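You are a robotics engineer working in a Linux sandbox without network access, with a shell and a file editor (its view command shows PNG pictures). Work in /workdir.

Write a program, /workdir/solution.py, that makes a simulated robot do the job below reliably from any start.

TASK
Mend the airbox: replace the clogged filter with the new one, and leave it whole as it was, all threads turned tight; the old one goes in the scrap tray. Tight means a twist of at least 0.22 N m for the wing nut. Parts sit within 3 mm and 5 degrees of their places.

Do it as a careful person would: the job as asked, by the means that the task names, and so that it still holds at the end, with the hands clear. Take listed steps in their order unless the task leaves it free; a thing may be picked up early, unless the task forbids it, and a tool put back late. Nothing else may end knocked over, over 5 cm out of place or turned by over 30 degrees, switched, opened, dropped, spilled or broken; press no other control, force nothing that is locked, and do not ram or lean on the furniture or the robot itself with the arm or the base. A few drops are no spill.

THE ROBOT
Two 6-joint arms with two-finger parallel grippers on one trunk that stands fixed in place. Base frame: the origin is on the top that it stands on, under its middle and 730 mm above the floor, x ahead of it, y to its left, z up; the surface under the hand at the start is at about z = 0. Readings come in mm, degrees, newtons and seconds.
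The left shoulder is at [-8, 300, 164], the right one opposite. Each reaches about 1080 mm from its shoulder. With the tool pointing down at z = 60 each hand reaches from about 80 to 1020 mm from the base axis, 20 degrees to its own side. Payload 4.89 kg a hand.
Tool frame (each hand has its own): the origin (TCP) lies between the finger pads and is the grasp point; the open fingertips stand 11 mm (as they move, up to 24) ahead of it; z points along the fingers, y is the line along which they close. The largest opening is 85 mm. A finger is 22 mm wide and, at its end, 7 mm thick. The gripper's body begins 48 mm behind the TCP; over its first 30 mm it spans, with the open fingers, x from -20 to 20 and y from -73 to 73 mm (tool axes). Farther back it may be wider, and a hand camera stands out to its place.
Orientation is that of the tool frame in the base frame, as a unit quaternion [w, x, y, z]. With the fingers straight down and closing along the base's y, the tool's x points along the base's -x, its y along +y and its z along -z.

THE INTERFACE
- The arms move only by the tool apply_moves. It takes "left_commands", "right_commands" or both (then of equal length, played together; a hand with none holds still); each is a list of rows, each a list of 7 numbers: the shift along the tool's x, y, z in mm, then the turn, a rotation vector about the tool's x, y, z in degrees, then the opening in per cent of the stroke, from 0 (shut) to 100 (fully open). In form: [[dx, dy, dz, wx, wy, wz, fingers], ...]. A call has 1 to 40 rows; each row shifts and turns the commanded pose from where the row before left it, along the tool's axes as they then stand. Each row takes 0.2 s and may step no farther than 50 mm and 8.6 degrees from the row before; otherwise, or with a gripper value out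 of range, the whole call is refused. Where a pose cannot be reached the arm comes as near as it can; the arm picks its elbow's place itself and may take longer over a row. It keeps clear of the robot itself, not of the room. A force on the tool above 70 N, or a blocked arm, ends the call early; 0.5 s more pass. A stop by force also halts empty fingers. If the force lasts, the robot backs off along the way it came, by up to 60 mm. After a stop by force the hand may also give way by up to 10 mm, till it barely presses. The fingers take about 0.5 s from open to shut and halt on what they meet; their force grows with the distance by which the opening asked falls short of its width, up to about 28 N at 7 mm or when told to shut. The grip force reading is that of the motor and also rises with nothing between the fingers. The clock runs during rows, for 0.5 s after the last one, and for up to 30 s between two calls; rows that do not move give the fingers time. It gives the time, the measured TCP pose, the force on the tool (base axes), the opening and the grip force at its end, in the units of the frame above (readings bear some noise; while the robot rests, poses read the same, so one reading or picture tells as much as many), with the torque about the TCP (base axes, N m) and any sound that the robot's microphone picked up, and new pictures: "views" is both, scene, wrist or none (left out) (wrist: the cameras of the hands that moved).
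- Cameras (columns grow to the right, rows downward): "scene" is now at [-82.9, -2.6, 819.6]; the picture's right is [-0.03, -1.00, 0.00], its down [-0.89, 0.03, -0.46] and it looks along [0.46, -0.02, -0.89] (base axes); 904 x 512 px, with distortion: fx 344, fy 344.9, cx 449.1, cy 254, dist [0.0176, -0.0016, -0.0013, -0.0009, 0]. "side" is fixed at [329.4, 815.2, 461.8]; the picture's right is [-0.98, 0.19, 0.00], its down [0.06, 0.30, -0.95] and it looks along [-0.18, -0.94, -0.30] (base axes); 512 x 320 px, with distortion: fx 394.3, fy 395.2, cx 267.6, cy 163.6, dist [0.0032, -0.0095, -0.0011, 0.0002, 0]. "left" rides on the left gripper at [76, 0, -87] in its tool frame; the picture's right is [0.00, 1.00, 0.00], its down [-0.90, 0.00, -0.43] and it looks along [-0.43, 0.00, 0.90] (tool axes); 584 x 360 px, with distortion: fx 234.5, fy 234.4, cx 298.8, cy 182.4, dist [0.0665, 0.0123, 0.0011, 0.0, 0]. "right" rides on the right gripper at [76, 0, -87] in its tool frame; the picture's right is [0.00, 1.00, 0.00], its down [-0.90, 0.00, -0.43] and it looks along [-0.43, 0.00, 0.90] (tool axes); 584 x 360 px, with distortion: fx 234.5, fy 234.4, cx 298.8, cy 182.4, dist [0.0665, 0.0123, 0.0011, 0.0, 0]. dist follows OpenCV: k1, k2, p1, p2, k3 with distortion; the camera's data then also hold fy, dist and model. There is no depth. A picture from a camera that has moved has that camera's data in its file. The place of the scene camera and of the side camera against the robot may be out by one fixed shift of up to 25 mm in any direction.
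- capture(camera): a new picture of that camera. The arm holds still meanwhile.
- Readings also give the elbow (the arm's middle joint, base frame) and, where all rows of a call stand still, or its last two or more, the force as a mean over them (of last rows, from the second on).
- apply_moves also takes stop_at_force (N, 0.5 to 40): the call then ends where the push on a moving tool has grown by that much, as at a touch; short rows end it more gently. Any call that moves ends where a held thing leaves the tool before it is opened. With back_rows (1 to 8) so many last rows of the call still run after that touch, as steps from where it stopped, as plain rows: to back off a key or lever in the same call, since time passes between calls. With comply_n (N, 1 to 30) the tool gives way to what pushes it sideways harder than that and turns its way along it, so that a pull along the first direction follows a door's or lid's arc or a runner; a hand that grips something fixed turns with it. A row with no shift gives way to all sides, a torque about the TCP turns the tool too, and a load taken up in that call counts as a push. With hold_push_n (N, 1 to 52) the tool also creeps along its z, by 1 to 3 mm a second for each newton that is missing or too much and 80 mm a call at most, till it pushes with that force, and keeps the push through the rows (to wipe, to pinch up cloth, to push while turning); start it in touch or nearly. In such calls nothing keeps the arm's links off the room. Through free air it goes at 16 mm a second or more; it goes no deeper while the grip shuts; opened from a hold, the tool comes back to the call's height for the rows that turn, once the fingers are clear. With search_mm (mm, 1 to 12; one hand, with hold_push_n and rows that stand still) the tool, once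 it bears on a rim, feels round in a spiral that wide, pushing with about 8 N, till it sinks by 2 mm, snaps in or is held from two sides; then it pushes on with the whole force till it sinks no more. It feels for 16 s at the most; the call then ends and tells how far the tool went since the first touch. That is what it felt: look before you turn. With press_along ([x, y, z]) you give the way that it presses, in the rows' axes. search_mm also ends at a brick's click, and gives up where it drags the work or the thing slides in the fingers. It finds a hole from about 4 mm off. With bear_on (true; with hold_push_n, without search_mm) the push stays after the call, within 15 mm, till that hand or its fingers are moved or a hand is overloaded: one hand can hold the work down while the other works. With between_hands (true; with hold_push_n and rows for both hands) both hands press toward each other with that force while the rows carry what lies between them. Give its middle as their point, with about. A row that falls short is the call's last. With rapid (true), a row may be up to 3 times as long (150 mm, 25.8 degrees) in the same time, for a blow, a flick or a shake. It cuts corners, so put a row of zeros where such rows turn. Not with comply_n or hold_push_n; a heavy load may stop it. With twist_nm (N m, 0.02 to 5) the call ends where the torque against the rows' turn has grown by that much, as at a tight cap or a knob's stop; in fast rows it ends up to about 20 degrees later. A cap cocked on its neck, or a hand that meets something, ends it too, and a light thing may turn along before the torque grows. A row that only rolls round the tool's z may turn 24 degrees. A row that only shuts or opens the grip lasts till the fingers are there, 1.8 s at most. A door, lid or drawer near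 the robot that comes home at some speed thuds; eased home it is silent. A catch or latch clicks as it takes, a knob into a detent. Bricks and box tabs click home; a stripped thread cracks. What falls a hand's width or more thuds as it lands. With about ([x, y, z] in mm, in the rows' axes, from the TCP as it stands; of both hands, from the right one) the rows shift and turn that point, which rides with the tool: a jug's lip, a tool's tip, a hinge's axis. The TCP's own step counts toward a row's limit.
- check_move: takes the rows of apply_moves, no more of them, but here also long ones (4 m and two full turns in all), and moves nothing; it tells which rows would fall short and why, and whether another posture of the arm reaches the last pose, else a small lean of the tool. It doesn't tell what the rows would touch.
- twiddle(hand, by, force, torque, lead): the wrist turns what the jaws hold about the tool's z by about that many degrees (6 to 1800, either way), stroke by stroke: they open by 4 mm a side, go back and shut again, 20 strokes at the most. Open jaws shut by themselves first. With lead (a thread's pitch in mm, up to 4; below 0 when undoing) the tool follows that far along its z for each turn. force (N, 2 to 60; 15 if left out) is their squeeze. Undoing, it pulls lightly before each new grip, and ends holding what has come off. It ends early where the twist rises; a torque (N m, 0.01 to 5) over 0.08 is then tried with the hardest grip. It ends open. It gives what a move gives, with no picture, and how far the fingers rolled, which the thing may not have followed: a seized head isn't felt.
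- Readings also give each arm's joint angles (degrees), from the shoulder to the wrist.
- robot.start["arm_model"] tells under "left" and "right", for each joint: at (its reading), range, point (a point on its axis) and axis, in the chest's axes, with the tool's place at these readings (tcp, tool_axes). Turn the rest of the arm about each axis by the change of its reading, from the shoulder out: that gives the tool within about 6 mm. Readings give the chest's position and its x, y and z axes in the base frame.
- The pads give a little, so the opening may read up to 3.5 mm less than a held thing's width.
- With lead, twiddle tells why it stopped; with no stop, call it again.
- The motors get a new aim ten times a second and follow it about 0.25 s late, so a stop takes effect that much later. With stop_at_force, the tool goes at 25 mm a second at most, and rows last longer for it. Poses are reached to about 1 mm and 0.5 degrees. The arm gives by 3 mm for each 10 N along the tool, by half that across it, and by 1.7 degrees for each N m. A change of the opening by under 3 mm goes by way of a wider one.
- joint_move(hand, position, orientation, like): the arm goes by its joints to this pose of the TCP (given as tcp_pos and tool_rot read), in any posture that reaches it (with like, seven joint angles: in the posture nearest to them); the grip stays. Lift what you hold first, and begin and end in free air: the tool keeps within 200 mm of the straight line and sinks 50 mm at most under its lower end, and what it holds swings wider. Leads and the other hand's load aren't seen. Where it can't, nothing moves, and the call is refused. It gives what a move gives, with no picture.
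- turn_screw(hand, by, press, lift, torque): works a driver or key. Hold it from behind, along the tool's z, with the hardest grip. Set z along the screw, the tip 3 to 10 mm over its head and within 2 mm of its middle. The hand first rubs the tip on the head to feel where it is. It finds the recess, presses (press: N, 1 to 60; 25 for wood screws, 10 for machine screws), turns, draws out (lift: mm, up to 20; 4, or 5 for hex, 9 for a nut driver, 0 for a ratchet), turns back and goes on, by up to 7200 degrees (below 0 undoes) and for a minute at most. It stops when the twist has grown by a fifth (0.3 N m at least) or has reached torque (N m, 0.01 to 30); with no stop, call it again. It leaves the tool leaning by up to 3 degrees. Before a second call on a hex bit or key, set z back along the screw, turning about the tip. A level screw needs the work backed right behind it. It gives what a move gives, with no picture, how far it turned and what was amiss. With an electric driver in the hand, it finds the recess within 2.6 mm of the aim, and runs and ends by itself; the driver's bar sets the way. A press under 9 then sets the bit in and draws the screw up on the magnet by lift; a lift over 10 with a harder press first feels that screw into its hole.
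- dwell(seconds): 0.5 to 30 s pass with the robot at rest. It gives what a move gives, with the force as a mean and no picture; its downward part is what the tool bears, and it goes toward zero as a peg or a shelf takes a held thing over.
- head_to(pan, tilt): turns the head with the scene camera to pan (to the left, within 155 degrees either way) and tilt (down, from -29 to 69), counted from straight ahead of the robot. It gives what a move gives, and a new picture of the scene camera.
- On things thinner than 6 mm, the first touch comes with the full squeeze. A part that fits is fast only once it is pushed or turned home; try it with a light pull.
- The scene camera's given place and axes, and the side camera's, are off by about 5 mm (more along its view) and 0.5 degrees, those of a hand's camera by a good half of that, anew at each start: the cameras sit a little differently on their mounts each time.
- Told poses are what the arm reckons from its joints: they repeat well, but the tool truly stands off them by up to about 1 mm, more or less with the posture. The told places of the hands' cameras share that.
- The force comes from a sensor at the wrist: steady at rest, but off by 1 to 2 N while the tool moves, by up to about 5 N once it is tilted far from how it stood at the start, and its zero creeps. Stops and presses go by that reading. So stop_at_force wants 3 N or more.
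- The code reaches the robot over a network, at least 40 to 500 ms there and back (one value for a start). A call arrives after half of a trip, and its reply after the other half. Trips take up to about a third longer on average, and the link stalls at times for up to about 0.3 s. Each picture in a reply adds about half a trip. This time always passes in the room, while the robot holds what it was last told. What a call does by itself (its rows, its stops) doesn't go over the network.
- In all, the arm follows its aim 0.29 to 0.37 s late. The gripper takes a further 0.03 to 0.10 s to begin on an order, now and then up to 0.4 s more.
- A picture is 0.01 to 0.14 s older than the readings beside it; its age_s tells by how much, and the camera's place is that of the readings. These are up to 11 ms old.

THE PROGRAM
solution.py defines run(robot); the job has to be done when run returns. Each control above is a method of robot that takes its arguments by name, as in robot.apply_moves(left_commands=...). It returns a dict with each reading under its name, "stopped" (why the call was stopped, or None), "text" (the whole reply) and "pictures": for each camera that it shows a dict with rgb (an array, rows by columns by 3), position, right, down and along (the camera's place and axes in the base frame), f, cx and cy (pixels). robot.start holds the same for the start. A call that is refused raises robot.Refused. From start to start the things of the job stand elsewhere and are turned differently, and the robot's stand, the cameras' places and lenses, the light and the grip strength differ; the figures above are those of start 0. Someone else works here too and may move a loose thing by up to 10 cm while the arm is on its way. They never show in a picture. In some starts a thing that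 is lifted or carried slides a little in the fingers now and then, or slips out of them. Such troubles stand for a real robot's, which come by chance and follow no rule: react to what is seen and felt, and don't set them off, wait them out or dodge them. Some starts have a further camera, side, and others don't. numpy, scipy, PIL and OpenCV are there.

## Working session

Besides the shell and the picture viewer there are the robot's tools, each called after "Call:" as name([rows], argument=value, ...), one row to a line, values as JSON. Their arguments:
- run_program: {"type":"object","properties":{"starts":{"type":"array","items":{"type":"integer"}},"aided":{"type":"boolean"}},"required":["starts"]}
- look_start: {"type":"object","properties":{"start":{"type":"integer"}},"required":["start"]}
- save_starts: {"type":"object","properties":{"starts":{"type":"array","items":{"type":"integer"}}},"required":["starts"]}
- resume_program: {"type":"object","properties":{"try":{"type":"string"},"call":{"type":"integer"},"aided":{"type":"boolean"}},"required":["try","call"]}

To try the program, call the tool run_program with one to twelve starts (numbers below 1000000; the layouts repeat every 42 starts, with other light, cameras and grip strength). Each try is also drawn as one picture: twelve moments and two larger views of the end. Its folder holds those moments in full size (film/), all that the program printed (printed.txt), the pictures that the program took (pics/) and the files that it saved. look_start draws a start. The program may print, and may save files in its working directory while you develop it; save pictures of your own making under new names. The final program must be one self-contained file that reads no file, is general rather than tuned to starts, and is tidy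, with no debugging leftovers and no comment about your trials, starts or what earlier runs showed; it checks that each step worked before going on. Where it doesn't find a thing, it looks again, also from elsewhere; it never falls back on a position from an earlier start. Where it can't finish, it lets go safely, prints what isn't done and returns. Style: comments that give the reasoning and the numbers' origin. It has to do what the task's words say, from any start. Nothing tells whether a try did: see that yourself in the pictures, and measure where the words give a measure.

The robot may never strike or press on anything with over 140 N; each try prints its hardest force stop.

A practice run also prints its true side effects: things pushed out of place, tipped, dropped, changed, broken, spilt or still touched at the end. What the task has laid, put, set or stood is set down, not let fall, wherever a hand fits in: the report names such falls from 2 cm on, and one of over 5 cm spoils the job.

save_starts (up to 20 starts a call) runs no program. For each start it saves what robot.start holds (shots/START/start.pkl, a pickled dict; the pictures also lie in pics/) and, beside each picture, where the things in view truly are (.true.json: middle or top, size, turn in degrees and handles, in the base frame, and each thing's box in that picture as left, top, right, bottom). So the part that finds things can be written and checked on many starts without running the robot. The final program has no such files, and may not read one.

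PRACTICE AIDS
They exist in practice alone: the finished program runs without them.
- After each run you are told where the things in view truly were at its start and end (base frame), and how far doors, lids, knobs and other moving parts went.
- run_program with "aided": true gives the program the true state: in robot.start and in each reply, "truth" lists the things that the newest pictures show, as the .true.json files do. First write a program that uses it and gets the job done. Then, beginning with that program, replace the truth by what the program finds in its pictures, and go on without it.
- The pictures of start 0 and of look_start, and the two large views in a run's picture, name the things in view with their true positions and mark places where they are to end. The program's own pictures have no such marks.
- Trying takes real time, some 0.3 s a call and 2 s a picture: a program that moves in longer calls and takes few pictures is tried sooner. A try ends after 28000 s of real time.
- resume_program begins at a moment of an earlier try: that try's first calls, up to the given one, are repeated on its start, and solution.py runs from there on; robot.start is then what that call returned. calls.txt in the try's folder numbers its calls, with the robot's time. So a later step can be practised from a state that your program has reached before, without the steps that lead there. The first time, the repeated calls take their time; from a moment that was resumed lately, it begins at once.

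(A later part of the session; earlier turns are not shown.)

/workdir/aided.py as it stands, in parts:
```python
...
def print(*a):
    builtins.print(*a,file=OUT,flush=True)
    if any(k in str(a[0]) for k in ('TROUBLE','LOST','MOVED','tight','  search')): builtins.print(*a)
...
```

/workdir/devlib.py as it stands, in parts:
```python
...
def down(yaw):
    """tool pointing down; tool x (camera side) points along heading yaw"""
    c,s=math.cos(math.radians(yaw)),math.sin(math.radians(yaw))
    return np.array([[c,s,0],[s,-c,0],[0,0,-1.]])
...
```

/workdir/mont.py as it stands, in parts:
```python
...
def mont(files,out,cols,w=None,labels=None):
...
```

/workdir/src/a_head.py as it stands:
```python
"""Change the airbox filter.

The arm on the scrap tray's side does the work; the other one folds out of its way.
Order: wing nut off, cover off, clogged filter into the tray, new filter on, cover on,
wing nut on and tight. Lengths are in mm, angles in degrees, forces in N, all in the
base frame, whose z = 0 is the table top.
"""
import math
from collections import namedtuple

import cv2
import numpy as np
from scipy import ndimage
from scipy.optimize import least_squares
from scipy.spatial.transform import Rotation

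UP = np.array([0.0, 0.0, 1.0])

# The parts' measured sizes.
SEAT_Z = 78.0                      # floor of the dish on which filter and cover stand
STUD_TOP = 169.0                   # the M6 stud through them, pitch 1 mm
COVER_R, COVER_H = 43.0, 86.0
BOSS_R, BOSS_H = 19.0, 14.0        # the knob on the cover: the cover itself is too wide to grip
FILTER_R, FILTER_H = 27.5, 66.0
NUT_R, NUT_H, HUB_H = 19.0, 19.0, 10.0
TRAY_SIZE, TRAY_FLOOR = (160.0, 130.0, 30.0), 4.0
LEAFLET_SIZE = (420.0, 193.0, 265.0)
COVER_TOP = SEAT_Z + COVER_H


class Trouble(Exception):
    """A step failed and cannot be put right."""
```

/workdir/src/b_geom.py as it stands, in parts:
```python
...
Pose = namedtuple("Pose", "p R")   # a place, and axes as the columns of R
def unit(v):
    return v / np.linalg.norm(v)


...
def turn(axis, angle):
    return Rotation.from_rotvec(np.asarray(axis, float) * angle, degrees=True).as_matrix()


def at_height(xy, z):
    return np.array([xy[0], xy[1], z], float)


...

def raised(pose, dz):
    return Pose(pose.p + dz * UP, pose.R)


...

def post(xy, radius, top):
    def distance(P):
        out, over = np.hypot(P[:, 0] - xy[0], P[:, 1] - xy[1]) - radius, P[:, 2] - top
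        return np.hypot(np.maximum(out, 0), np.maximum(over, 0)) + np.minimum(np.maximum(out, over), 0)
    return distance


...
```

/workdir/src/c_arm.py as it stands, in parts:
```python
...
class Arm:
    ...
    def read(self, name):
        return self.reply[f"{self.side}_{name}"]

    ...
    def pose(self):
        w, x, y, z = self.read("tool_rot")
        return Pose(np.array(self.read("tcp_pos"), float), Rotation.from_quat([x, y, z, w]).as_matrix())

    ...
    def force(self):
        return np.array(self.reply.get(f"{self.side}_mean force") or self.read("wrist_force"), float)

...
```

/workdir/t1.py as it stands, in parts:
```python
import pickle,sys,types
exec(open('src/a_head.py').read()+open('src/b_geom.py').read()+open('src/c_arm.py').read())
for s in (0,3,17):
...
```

```bash
cd /workdir && for s in 16 1 8 6 23; do echo "== $s"; cut -c1-150 runs/024_start$s/out.txt | tail -9; done; echo; grep -h "off \[" runs/024_start{37,7,5,0,26,3,38}/out.txt | awk '{print}' | grep -v "tilt 0 w" | cut -c1-120; echo; cut -c1-130 runs/024_start37/out.txt | tail -42
```

```text
== 16
fold 9 -61 29 True None [-61.9, -10.1, 0.0, 21.1, 10.8, 90.1, -0.6]
 stroke 0 [130.4 -99.5 190.7] [130.1 -99.9 191. ] [-0.2  0.   2.6] -4.7 0.1 12.2
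 stroke 1 [ 130.1 -100.   191.2] [130.6 -99.7 191.9] [2.8 1.  2.5] -1.6 0.0 12.2
stud [ 130. -100.  121.] [ 130. -100.  121.]
  lift nut t=90.4 off [-0.1  0.2 24. ] yaw 1 tilt 0 w 3.1 
TROUBLE the left arm was stopped: stopped in row 2 (left hand): the held thing left the tool; the commanded pose is now the measured one
== 1
 stroke 5 [ 130.  -100.1  193.3] [130.2 -99.8 193.8] [-0.5  0.6  2.9] -2.7 0.0 12.4
 stroke 7 [129.9 -99.9 194.1] [130.2 -99.7 194.8] [0.1 0.  2.6] -2.6 0.0 12.4
 stroke 8 [130.  -99.7 194.9] [130.2 -99.8 195.5] [ 2.  -2.2  2.3] -2.4 0.1 12.4
 stroke 9 [130.  -99.9 194.5] [130.1 -99.6 195. ] [ 0.4 -0.5 -0.1] -0.8 2.3 12.4
stud [130.1 -99.8 194.3] [ 130. -100.  121.]
  lift nut t=182.8 off [ 0.3  0.  17.1] yaw -1 tilt 0 w 12.4 
spot cover [170.1  60.2   0. ] 30 26 (120, 0)
spot nut [290.1 120.2   0. ] 23 25 (90, 0)
TROUBLE the left arm did not get to [290. 120.  72.]: stopped in row 1 (left hand): the held thing left the tool; the commanded pose is now the measur
== 8
 stroke 1 [129.6 -99.9 190.7] [130.6 -99.4 191.4] [2.7 3.8 2.1] -3.4 0.0 12.4
 stroke 2 [129.9 -99.7 192.2] [130.2 -99.6 192.7] [ 0.3 -0.3  2.8] -2.6 0.0 12.0
 stroke 7 [130.1 -99.2 194.4] [130.1 -99.6 195.1] [-3.1  0.4  2.6] -2.7 0.0 12.4
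 stroke 9 [130.4 -99.3 194.5] [130.3 -99.2 195. ] [-0.5 -0.3 -0.3] -0.5 1.8 12.4
stud [130.1 -99.6 194. ] [ 130. -100.  121.]
  lift nut t=193.7 off [-0.3  0.  16.6] yaw 0 tilt 0 w 12.4 
spot cover [230.1  40.4   0. ] 33 26 (120, 0)
spot nut [110.1  80.4   0. ] 21 20 (30, 0)
TROUBLE the left arm did not get to [110.  80.  72.]: stopped in row 1 (left hand): the held thing left the tool; the commanded pose is now the measur
== 6
 stroke 3 [ 129.2 -100.1  192.1] [ 129.4 -100.1  192.6] [-0.9  1.6  3. ] -2.4 0.0 12.3
 stroke 4 [ 129.5 -100.   192.5] [ 129.5 -100.   193. ] [-0.8  1.3  2.7] -3.0 0.0 12.3
 stroke 7 [ 129.6 -100.2  193.9] [ 129.6 -100.2  194.5] [-0.4  1.   2.9] -2.0 0.1 12.3
 stroke 9 [129.9 -99.9 194.8] [ 130.  -100.1  195.2] [0.2 0.3 2.5] 0.0 1.6 12.8
stud [ 129.6 -100.1  193.7] [ 130. -100.  121.]
  lift nut t=225.8 off [ 0.1 -0.3 16.9] yaw -1 tilt 0 w 12.8 
spot cover [169.6  59.9   0. ] 30 26 (120, 0)
spot nut [ 289.6 -240.1    0. ] 8 22 (90, 0)
TROUBLE the left arm did not get to [ 290. -240.   72.]: stopped in row 21 (left hand): the held thing left the tool; the commanded pose is now the me
== 23
spot cover [289.9 -20.1   0. ] 33 26 (210, 0)
spot nut [269.9 219.9   0. ] 34 25 (270, 0)
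  over nut t=218.8 off [ 0.2 -0.8 20.4] yaw -180 tilt 0 w 11.5 
  touch nut True 2.6000000000000014
  down nut (array([271., 220.,  10.]), 90.0, 0, [0.0, 19.0])
  shut cover t=240.4 off [-0.4 -0.1 53.4] yaw -153 tilt 0 w 37.5 
  lift False False
  lift cover t=246.2 off [-0.5  0.1 53.6] yaw -153 tilt 0 w 37.5 
TROUBLE the right arm did not get to [290. -20. 142.]: stopped in row 12 (right hand): the held thing left the tool; the commanded pose is now the mea

  lift nut t=208.7 off [ 0.1 -0.  16.7] yaw 179 tilt 1 w 12.9 
  half cover t=400.2 off [-0.2  0.5 52.6] yaw -128 tilt 1 w 38.0 
  shut nut t=429.0 off [-0.5 -0.1 16. ] yaw 180 tilt 3 w 12.9 
  lift nut t=430.9 off [ 0.1  0.3 15.8] yaw 180 tilt 3 w 12.9 
  over nut t=438.6 off [-0.1 -0.2 16.2] yaw 179 tilt 3 w 12.9 
  near nut t=441.8 off [-0.7 -0.6 15.9] yaw 179 tilt 3 w 12.9 
  shut nut t=468.9 off [ 0.7 -0.6 16.6] yaw 0 tilt 2 w 12.4 
  lift nut t=471.3 off [ 0.4 -0.  17.3] yaw 0 tilt 2 w 12.4 
  over nut t=481.4 off [ 0.1 -0.4 16.9] yaw 0 tilt 2 w 12.4 
  near nut t=485.3 off [-0.2 -0.2 16.7] yaw -1 tilt 2 w 12.4 
  over filter t=322.1 off [ 0.6 -0.2 32.9] yaw -11 tilt 1 w 54.7 
  shut nut t=412.3 off [-0.   0.4 16.7] yaw 0 tilt 3 w 12.4 
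  lift nut t=414.0 off [ 0.4  0.1 16.6] yaw 0 tilt 3 w 12.4 
  over nut t=422.7 off [ 0.3 -0.6 16.6] yaw -1 tilt 3 w 12.4 
  near nut t=425.6 off [ 0.2 -0.3 17.1] yaw -1 tilt 2 w 12.4 
  over nut t=209.5 off [ 0.2 -0.  17.1] yaw -1 tilt 1 w 12.4 
  shut nut t=380.4 off [-0.   0.9 16.4] yaw 0 tilt 3 w 12.7 
  lift nut t=381.9 off [-0.1  1.  16.1] yaw 0 tilt 3 w 12.7 
  over nut t=390.7 off [-0.3  0.1 16. ] yaw 0 tilt 3 w 12.7 
  near nut t=393.4 off [-0.4  0.5 15.5] yaw 0 tilt 3 w 12.7 
  lift nut t=181.9 off [ 0.1  0.  17.4] yaw -1 tilt 1 w 12.4 
  lift nut t=199.6 off [ 0.4 -0.3 17.5] yaw 179 tilt 1 w 12.3 

  down cover (array([490., 120.,  43.]), 51.0, 0, [0.0, 86.0])
  shut old t=280.8 off [ 0.2  0.  33. ] yaw -125 tilt 0 w 53.1 
  lift False False
  lift old t=286.7 off [-0.5 -0.1 33.4] yaw -125 tilt 0 w 53.1 
tray [ 383.9 -322.8    4. ] 25.86716256677196 (180, 0)
  over old t=292.0 off [ 0.1  0.6 32.8] yaw -125 tilt 0 w 53.1 
  touch old True -0.09999999999999432
  down old (array([ 384., -322.,   37.]), 55.0, 0, [4.0, 70.0])
grasp filter [506.  -3.  66.] 24 (330, 0) 0
  shut filter t=323.6 off [-1.1  0.  33.3] yaw -152 tilt 0 w 55.1 
  lift filter t=325.5 off [-1.  -0.1 32.7] yaw -152 tilt 0 w 55.1 
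  over filter t=332.7 off [-0.7 -0.2 33.6] yaw -151 tilt 0 w 55.1 
  half filter t=339.9 off [-0.5  0.3 33.7] yaw -152 tilt 0 w 55.1 
  meet False True [ 0.3  0.1 26.5]
  search stopped in row 10 (right hand): it sank and bears again, or is held from two sides; the commanded pose is now the measure
  seated filter t=366.4 off [-0.7  0.5 33.3] yaw -152 tilt 0 w 55.1 
  fitted (array([370.,   1., 111.]), 58.0, 0, [78.0, 144.0])
grasp cover [490.  120.   96.5] 25 (180, 0) 0
MOVED at hover cover (array([456., 171.,  43.]), 51.0, 0, [0.0, 86.0])
grasp cover [456.  171.   96.5] 25 (180, 0) 0
MOVED at hover cover (array([447., 185.,  43.]), 51.0, 0, [0.0, 86.0])
grasp cover [447.  185.   96.5] 25 (180, 0) 0
  shut cover t=386.2 off [-0.3  0.1 52.8] yaw -129 tilt 0 w 38.0 
  lift cover t=388.1 off [-0.2  0.1 52.8] yaw -129 tilt 0 w 38.0 
  over cover t=392.3 off [ 0.3  1.1 53.3] yaw -129 tilt 0 w 38.0 
  half cover t=400.2 off [-0.2  0.5 52.6] yaw -128 tilt 1 w 38.0 
  meet False False [0.1 0.2 8.1]
  seat [ 0.2  0.4 -0.3]
  seated cover t=410.5 off [-0.1  0.6 53.2] yaw -128 tilt 0 w 38.0 
  fitted (array([370.,   0., 121.]), 91.0, 0, [78.0, 164.0])
grasp nut [ 471.  -120.    26.5] 26 (180.0, 0) 0
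  shut nut t=429.0 off [-0.5 -0.1 16. ] yaw 180 tilt 3 w 12.9 
  lift nut t=430.9 off [ 0.1  0.3 15.8] yaw 180 tilt 3 w 12.9 
  over nut t=438.6 off [-0.1 -0.2 16.2] yaw 179 tilt 3 w 12.9 
  near nut t=441.8 off [-0.7 -0.6 15.9] yaw 179 tilt 3 w 12.9 
  nut touch True [370.2  -0.2 194.8] [ 0.  -0.4  0.1]
  touch nut t=449.0 off [-0.3  0.  16.8] yaw 179 tilt 0 w 12.9 
  pull 0.44 [ 0.4 -0.1 -4.8]
  engaged nut t=455.3 off [ 0.2 -0.1 16.5] yaw 180 tilt 0 w 12.9 
  seated 8 5.1 -0.19 stopped in row 8 (right hand): the torque grew by the amount asked; the commanded pose is now the measured on
tight 12 0.47000000000000003 -53.6
{'filter': (array([370.,   1., 111.]), 58.0, 0, [78.0, 144.0]), 'cover': (array([370.,   0., 121.]), 91.0, 0, [78.0, 164.0]), 'nut
```

```bash
cd /workdir
cat > lg.py <<'E'
import pickle,sys,glob,numpy as np
from mont import mont
def load(d): return pickle.load(open(d+'/log.pkl','rb'))
if __name__=='__main__':
    L=load(sys.argv[1]);tags=sys.argv[4].split(',') if len(sys.argv)>4 else None
    ims=[];lab=[]
    for tag,r,a in L:
        if tags and not any(t in tag for t in tags): continue
        for k,p in r['pictures'].items(): ims.append(p['rgb']);lab.append(tag)
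    mont(ims,'v/a.png',int(sys.argv[2]),int(sys.argv[3]),lab)
E
cat mont.py; python3 lg.py runs/024_start7 3 584 "airbox,around nut,stroke,hover cover,around cover,shut cover"
```

```text
import sys
from PIL import Image, ImageDraw
def mont(files,out,cols,w=None,labels=None):
    ims=[Image.open(f).convert('RGB') if isinstance(f,str) else f for f in files]
    if w: ims=[i.resize((w,int(i.height*w/i.width)),Image.LANCZOS) for i in ims]
    W=max(i.width for i in ims);H=max(i.height for i in ims)
    rows=(len(ims)+cols-1)//cols
    M=Image.new('RGB',(W*cols,H*rows))
    for k,i in enumerate(ims):
        M.paste(i,((k%cols)*W,(k//cols)*H))
        ImageDraw.Draw(M).text(((k%cols)*W+3,(k//cols)*H+3),labels[k] if labels else (files[k][-34:] if isinstance(files[k],str) else str(k)),fill=(255,255,0))
    M.save(out)
if __name__=='__main__':
    mont(sys.argv[4:],sys.argv[1],int(sys.argv[2]),int(sys.argv[3]) or None)Traceback (most recent call last):
  File "/workdir/lg.py", line 10, in <module>
    mont(ims,'v/a.png',int(sys.argv[2]),int(sys.argv[3]),lab)
    ~~~~^^^^^^^^^^^^^^^^^^^^^^^^^^^^^^^^^^^^^^^^^^^^^^^^^^^^^
  File "/workdir/mont.py", line 5, in mont
    if w: ims=[i.resize((w,int(i.height*w/i.width)),Image.LANCZOS) for i in ims]
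                               ^^^^^^^^
AttributeError: 'numpy.ndarray' object has no attribute 'height'
```

View /workdir/v/a.png

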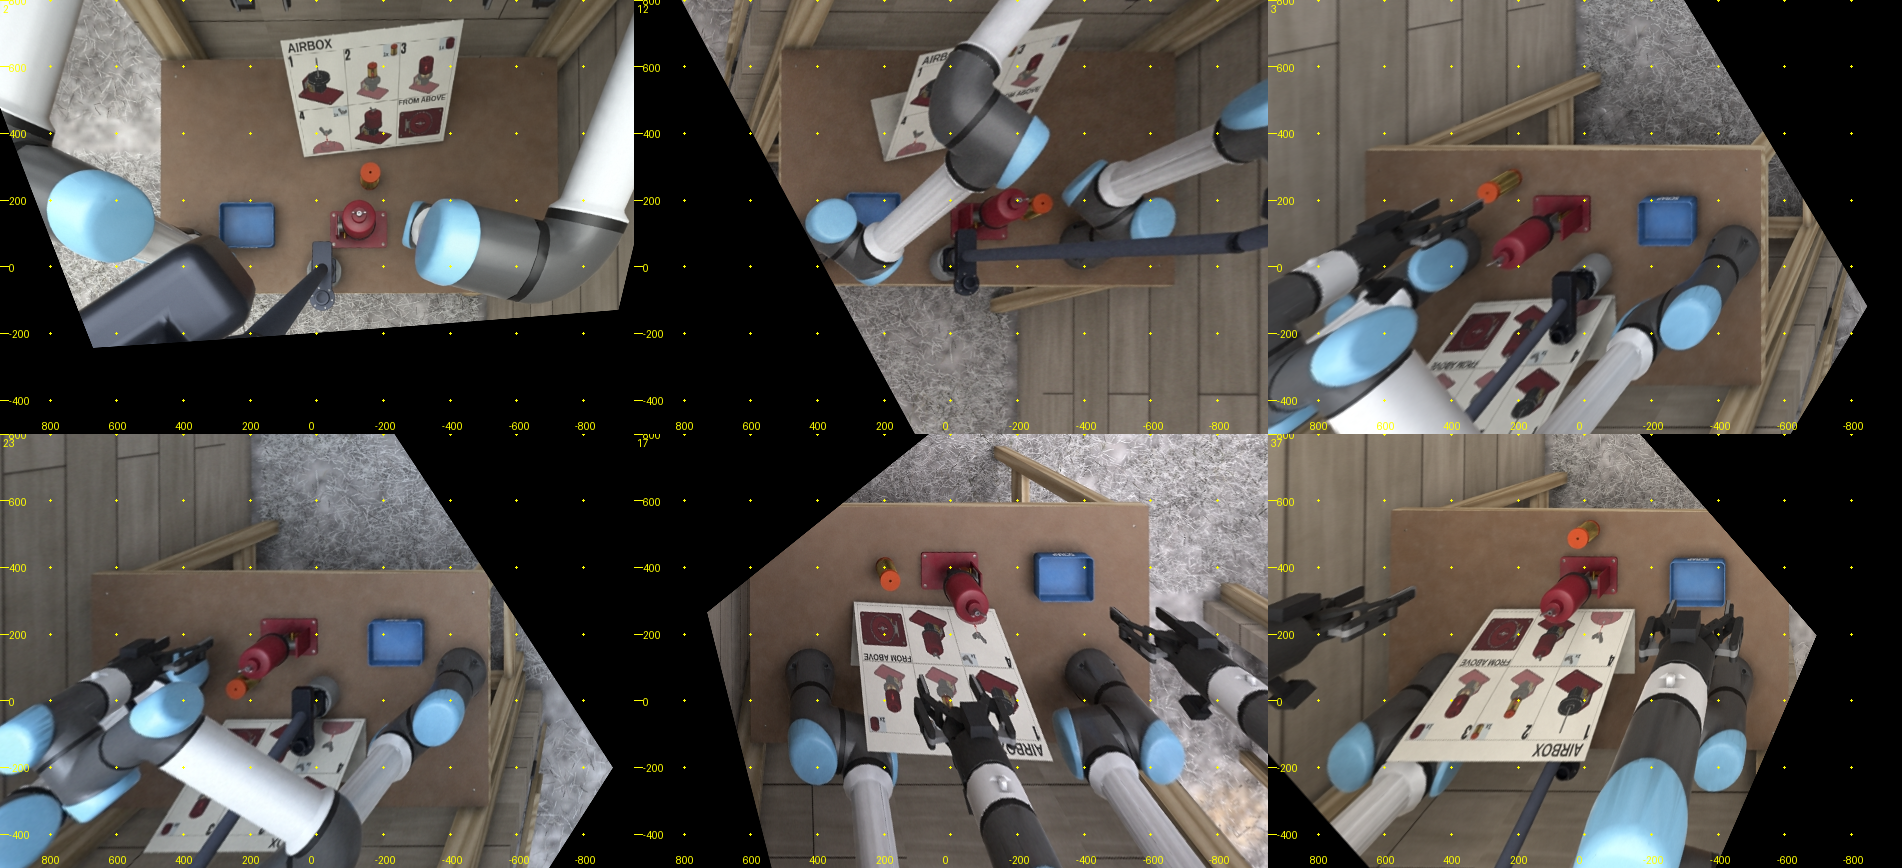

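```bash
cd /workdir && sed -i 's/if isinstance(f,str) else f for f in files/if isinstance(f,str) else Image.fromarray(f) if hasattr(f,"shape") else f for f in files/' mont.py && python3 - <<'E'
from lg import *
L=load('runs/024_start7')
print([ (i,l[0]) for i,l in enumerate(L)])
E
python3 lg.py runs/024_start7 3 584 "airbox,around nut,hover cover,around cover,shut cover,hover old,shut old"
```

```text
[(0, 'start'), (1, 'survey'), (2, 'survey'), (3, 'survey'), (4, 'survey'), (5, 'airbox'), (6, 'airbox'), (7, 'airbox'), (8, 'airbox'), (9, 'around nut'), (10, 'stroke'), (11, 'stroke'), (12, 'stroke'), (13, 'stroke'), (14, 'lift nut'), (15, 'over nut'), (16, 'down nut'), (17, 'hover cover'), (18, 'around cover'), (19, 'shut cover'), (20, 'lift cover'), (21, 'over cover'), (22, 'down cover'), (23, 'hover old'), (24, 'around old'), (25, 'shut old'), (26, 'lift old'), (27, 'over old'), (28, 'down old'), (29, 'hover filter'), (30, 'around filter'), (31, 'shut filter'), (32, 'lift filter'), (33, 'over filter'), (34, 'half filter'), (35, 'seated filter'), (36, 'fitted filter'), (37, 'hover cover'), (38, 'hover cover'), (39, 'around cover'), (40, 'shut cover'), (41, 'lift cover'), (42, 'over cover'), (43, 'half cover'), (44, 'seated cover'), (45, 'fitted cover'), (46, 'hover nut'), (47, 'around nut'), (48, 'shut nut'), (49, 'lift nut'), (50, 'over nut'), (51, 'near nut'), (52, 'touch nut'), (53, 'engaged nut'), (54, 'end')]
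```

View /workdir/v/a.png

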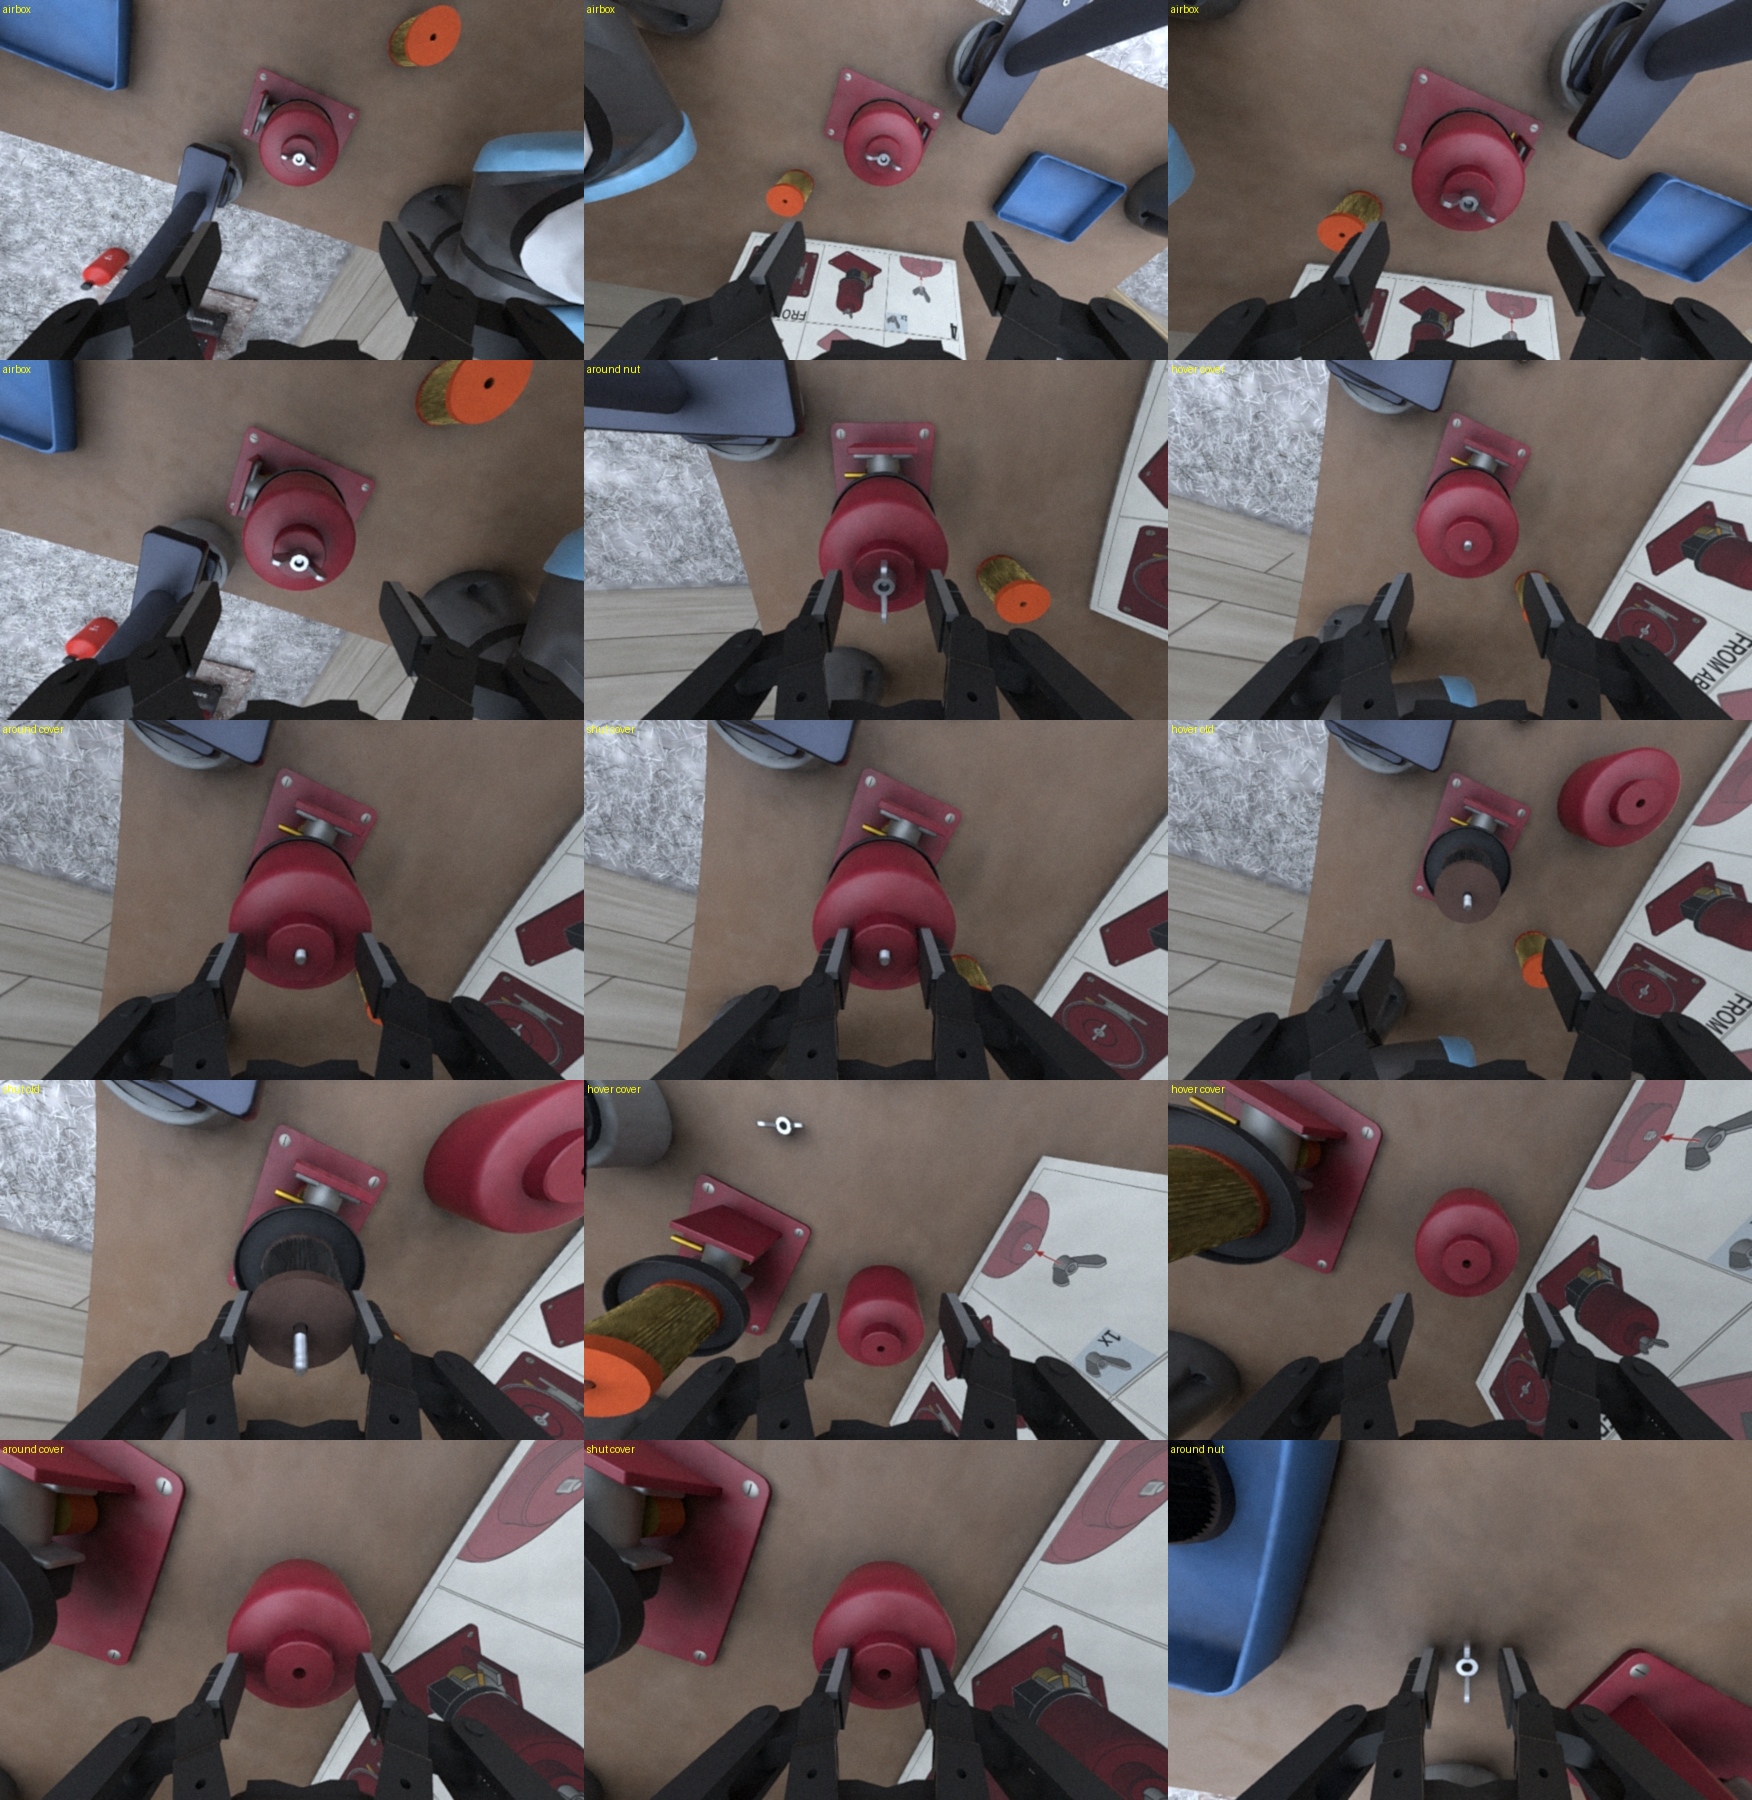

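```bash
cd /workdir
python3 - <<'E'
s=open('src/a_head.py').read()
s=s.replace('''class Trouble(Exception):
    """A step failed and cannot be put right."""
''','''class Trouble(Exception):
    """A step failed."""


class Slipped(Trouble):
    """The held part left the fingers."""
''')
open('src/a_head.py','w').write(s)
s=open('src/b_geom.py').read()
s=s.replace('''def raised(pose, dz):''','''def compose(a, b):
    return Pose(a.p + a.R @ b.p, a.R @ b.R)


def inverse(pose):
    return Pose(-pose.p @ pose.R, pose.R.T)


def upright(xy, z=0.0, yaw=0.0):
    return Pose(at_height(xy, z), turn(UP, yaw))


def tilt_of(pose):
    """The angle between its z axis and the vertical."""
    return math.degrees(math.acos(np.clip(pose.R[2, 2], -1, 1)))


def raised(pose, dz):''')
s=s.replace('''def post(xy, radius, top):
    def distance(P):
        out, over = np.hypot(P[:, 0] - xy[0], P[:, 1] - xy[1]) - radius, P[:, 2] - top
        return np.hypot(np.maximum(out, 0), np.maximum(over, 0)) + np.minimum(np.maximum(out, over), 0)
    return distance
''','''def beyond(excess):
    """Distance from a solid, given how far each point lies outside each pair of its faces."""
    return np.linalg.norm(np.maximum(excess, 0), axis=0) + np.minimum(np.max(excess, axis=0), 0)


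def drum(foot, radius, height):
    def distance(P):
        x, y, z = ((P - foot.p) @ foot.R).T
        return beyond([np.hypot(x, y) - radius, np.abs(z - height / 2) - height / 2])
    return distance


def box(foot, size):
    half = np.array(size) / 2
    return lambda P: beyond((np.abs((P - foot.p) @ foot.R - half * UP) - half).T)


def lectern(foot):
    """The leaflet: a box cut off along its sloping page, which faces its -y."""
    whole, normal = box(foot, LEAFLET_SIZE), unit(np.array([0, -LEAFLET_SIZE[2], LEAFLET_RUN]))
    return lambda P: np.maximum(whole(P), ((P - foot.p) @ foot.R + [0, LEAFLET_SIZE[1] / 2, 0]) @ normal)
''')
open('src/b_geom.py','w').write(s)
E
python3 - <<'E'
import pickle,json,glob,numpy as np
for s in (2,12,17,7):
    print(json.load(open(glob.glob(f'shots/{s}/pics/*scene*.true.json')[0])))
    break
E
```

```text
{'time_s': 0.0, 'things': [{'name': 'new filter', 'centre': [277.0, -133.0, 33.0], 'size': [53.0, 56.0, 66.0], 'yaw': 151.0, 'tilt': 0, 'foot_top_z': [0.0, 66.0], 'box': [474, 251, 504, 288]}, {'name': 'airbox cover', 'centre': [130.0, -100.0, 121.0], 'size': [86.0, 86.0, 86.0], 'yaw': -90.0, 'tilt': 0, 'foot_top_z': [78.0, 164.0], 'box': [444, 300, 494, 358]}, {'name': 'wing nut', 'centre': [130.0, -100.0, 174.0], 'size': [38.0, 14.0, 19.0], 'yaw': -90.0, 'tilt': 0, 'foot_top_z': [164.0, 183.0], 'box': [459, 317, 482, 326]}, {'name': 'scrap tray', 'top': [140.0, 230.0, 4.0], 'size': [150.0, 120.0], 'yaw': -90.0}, {'name': 'leaflet', 'centre': [468.0, -135.0, 133.0], 'size': [420.0, 193.0, 265.0], 'yaw': -84.0, 'tilt': 0, 'foot_top_z': [0.0, 265.0], 'box': [383, 92, 616, 237]}]}
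```

```bash
cd /workdir && python3 - <<'E'
from lg import *
from PIL import Image
L=load('runs/024_start7')
ims=[]
for i in (1,2,3,4):
    p=list(L[i][1]['pictures'].values())[0];ims.append(p['rgb'])
mont(ims,'v/a.png',2,880,['s']*4)
E
cat ortho.py | head -30
```

```text
import pickle,numpy as np,cv2,sys
from PIL import Image,ImageDraw
from mont import mont
def proj(p,X):
    d=X-p['position'];z=d@p['along'];x=d@p['right']/z;y=d@p['down']/z
    k1,k2,p1,p2,k3=p['dist'];r2=x*x+y*y;g=1+k1*r2+k2*r2**2+k3*r2**3
    u=p['cx']+p['f']*(x*g+2*p1*x*y+p2*(r2+2*x*x));v=p['cy']+p['fy']*(y*g+p1*(r2+2*y*y)+2*p2*x*y)
    bad=(z<1)|(r2>4)
    return np.where(bad,-9,u),np.where(bad,-9,v)
def ortho(p,z=0):
    xs=np.arange(800,-500,-3.);ys=np.arange(950,-950,-3.)
    X=np.stack(np.broadcast_arrays(xs[:,None],ys[None,:],z),-1)
    u,v=proj(p,X)
    im=Image.fromarray(cv2.remap(p['rgb'],u.astype('f4'),v.astype('f4'),cv2.INTER_LINEAR));d=ImageDraw.Draw(im)
    for x in range(-400,801,200): d.line([(0,(800-x)/3),(8,(800-x)/3)],fill='yellow');d.text((9,(800-x)/3-5),str(x),fill='yellow')
    for x in range(-400,801,200):
        for y in range(-800,801,200): d.ellipse([(950-y)/3-1,(800-x)/3-1,(950-y)/3+1,(800-x)/3+1],fill='yellow')
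    for y in range(-800,801,200): d.text(((950-y)/3-8,420),str(y),fill='yellow')
    return im
if __name__=='__main__':
    S=[2,12,3,23,17,37]
    mont([ortho(pickle.load(open(f'shots/{s}/start.pkl','rb'))['pictures']['scene']) for s in S],'v/a.png',3,None,[str(s) for s in S])
```

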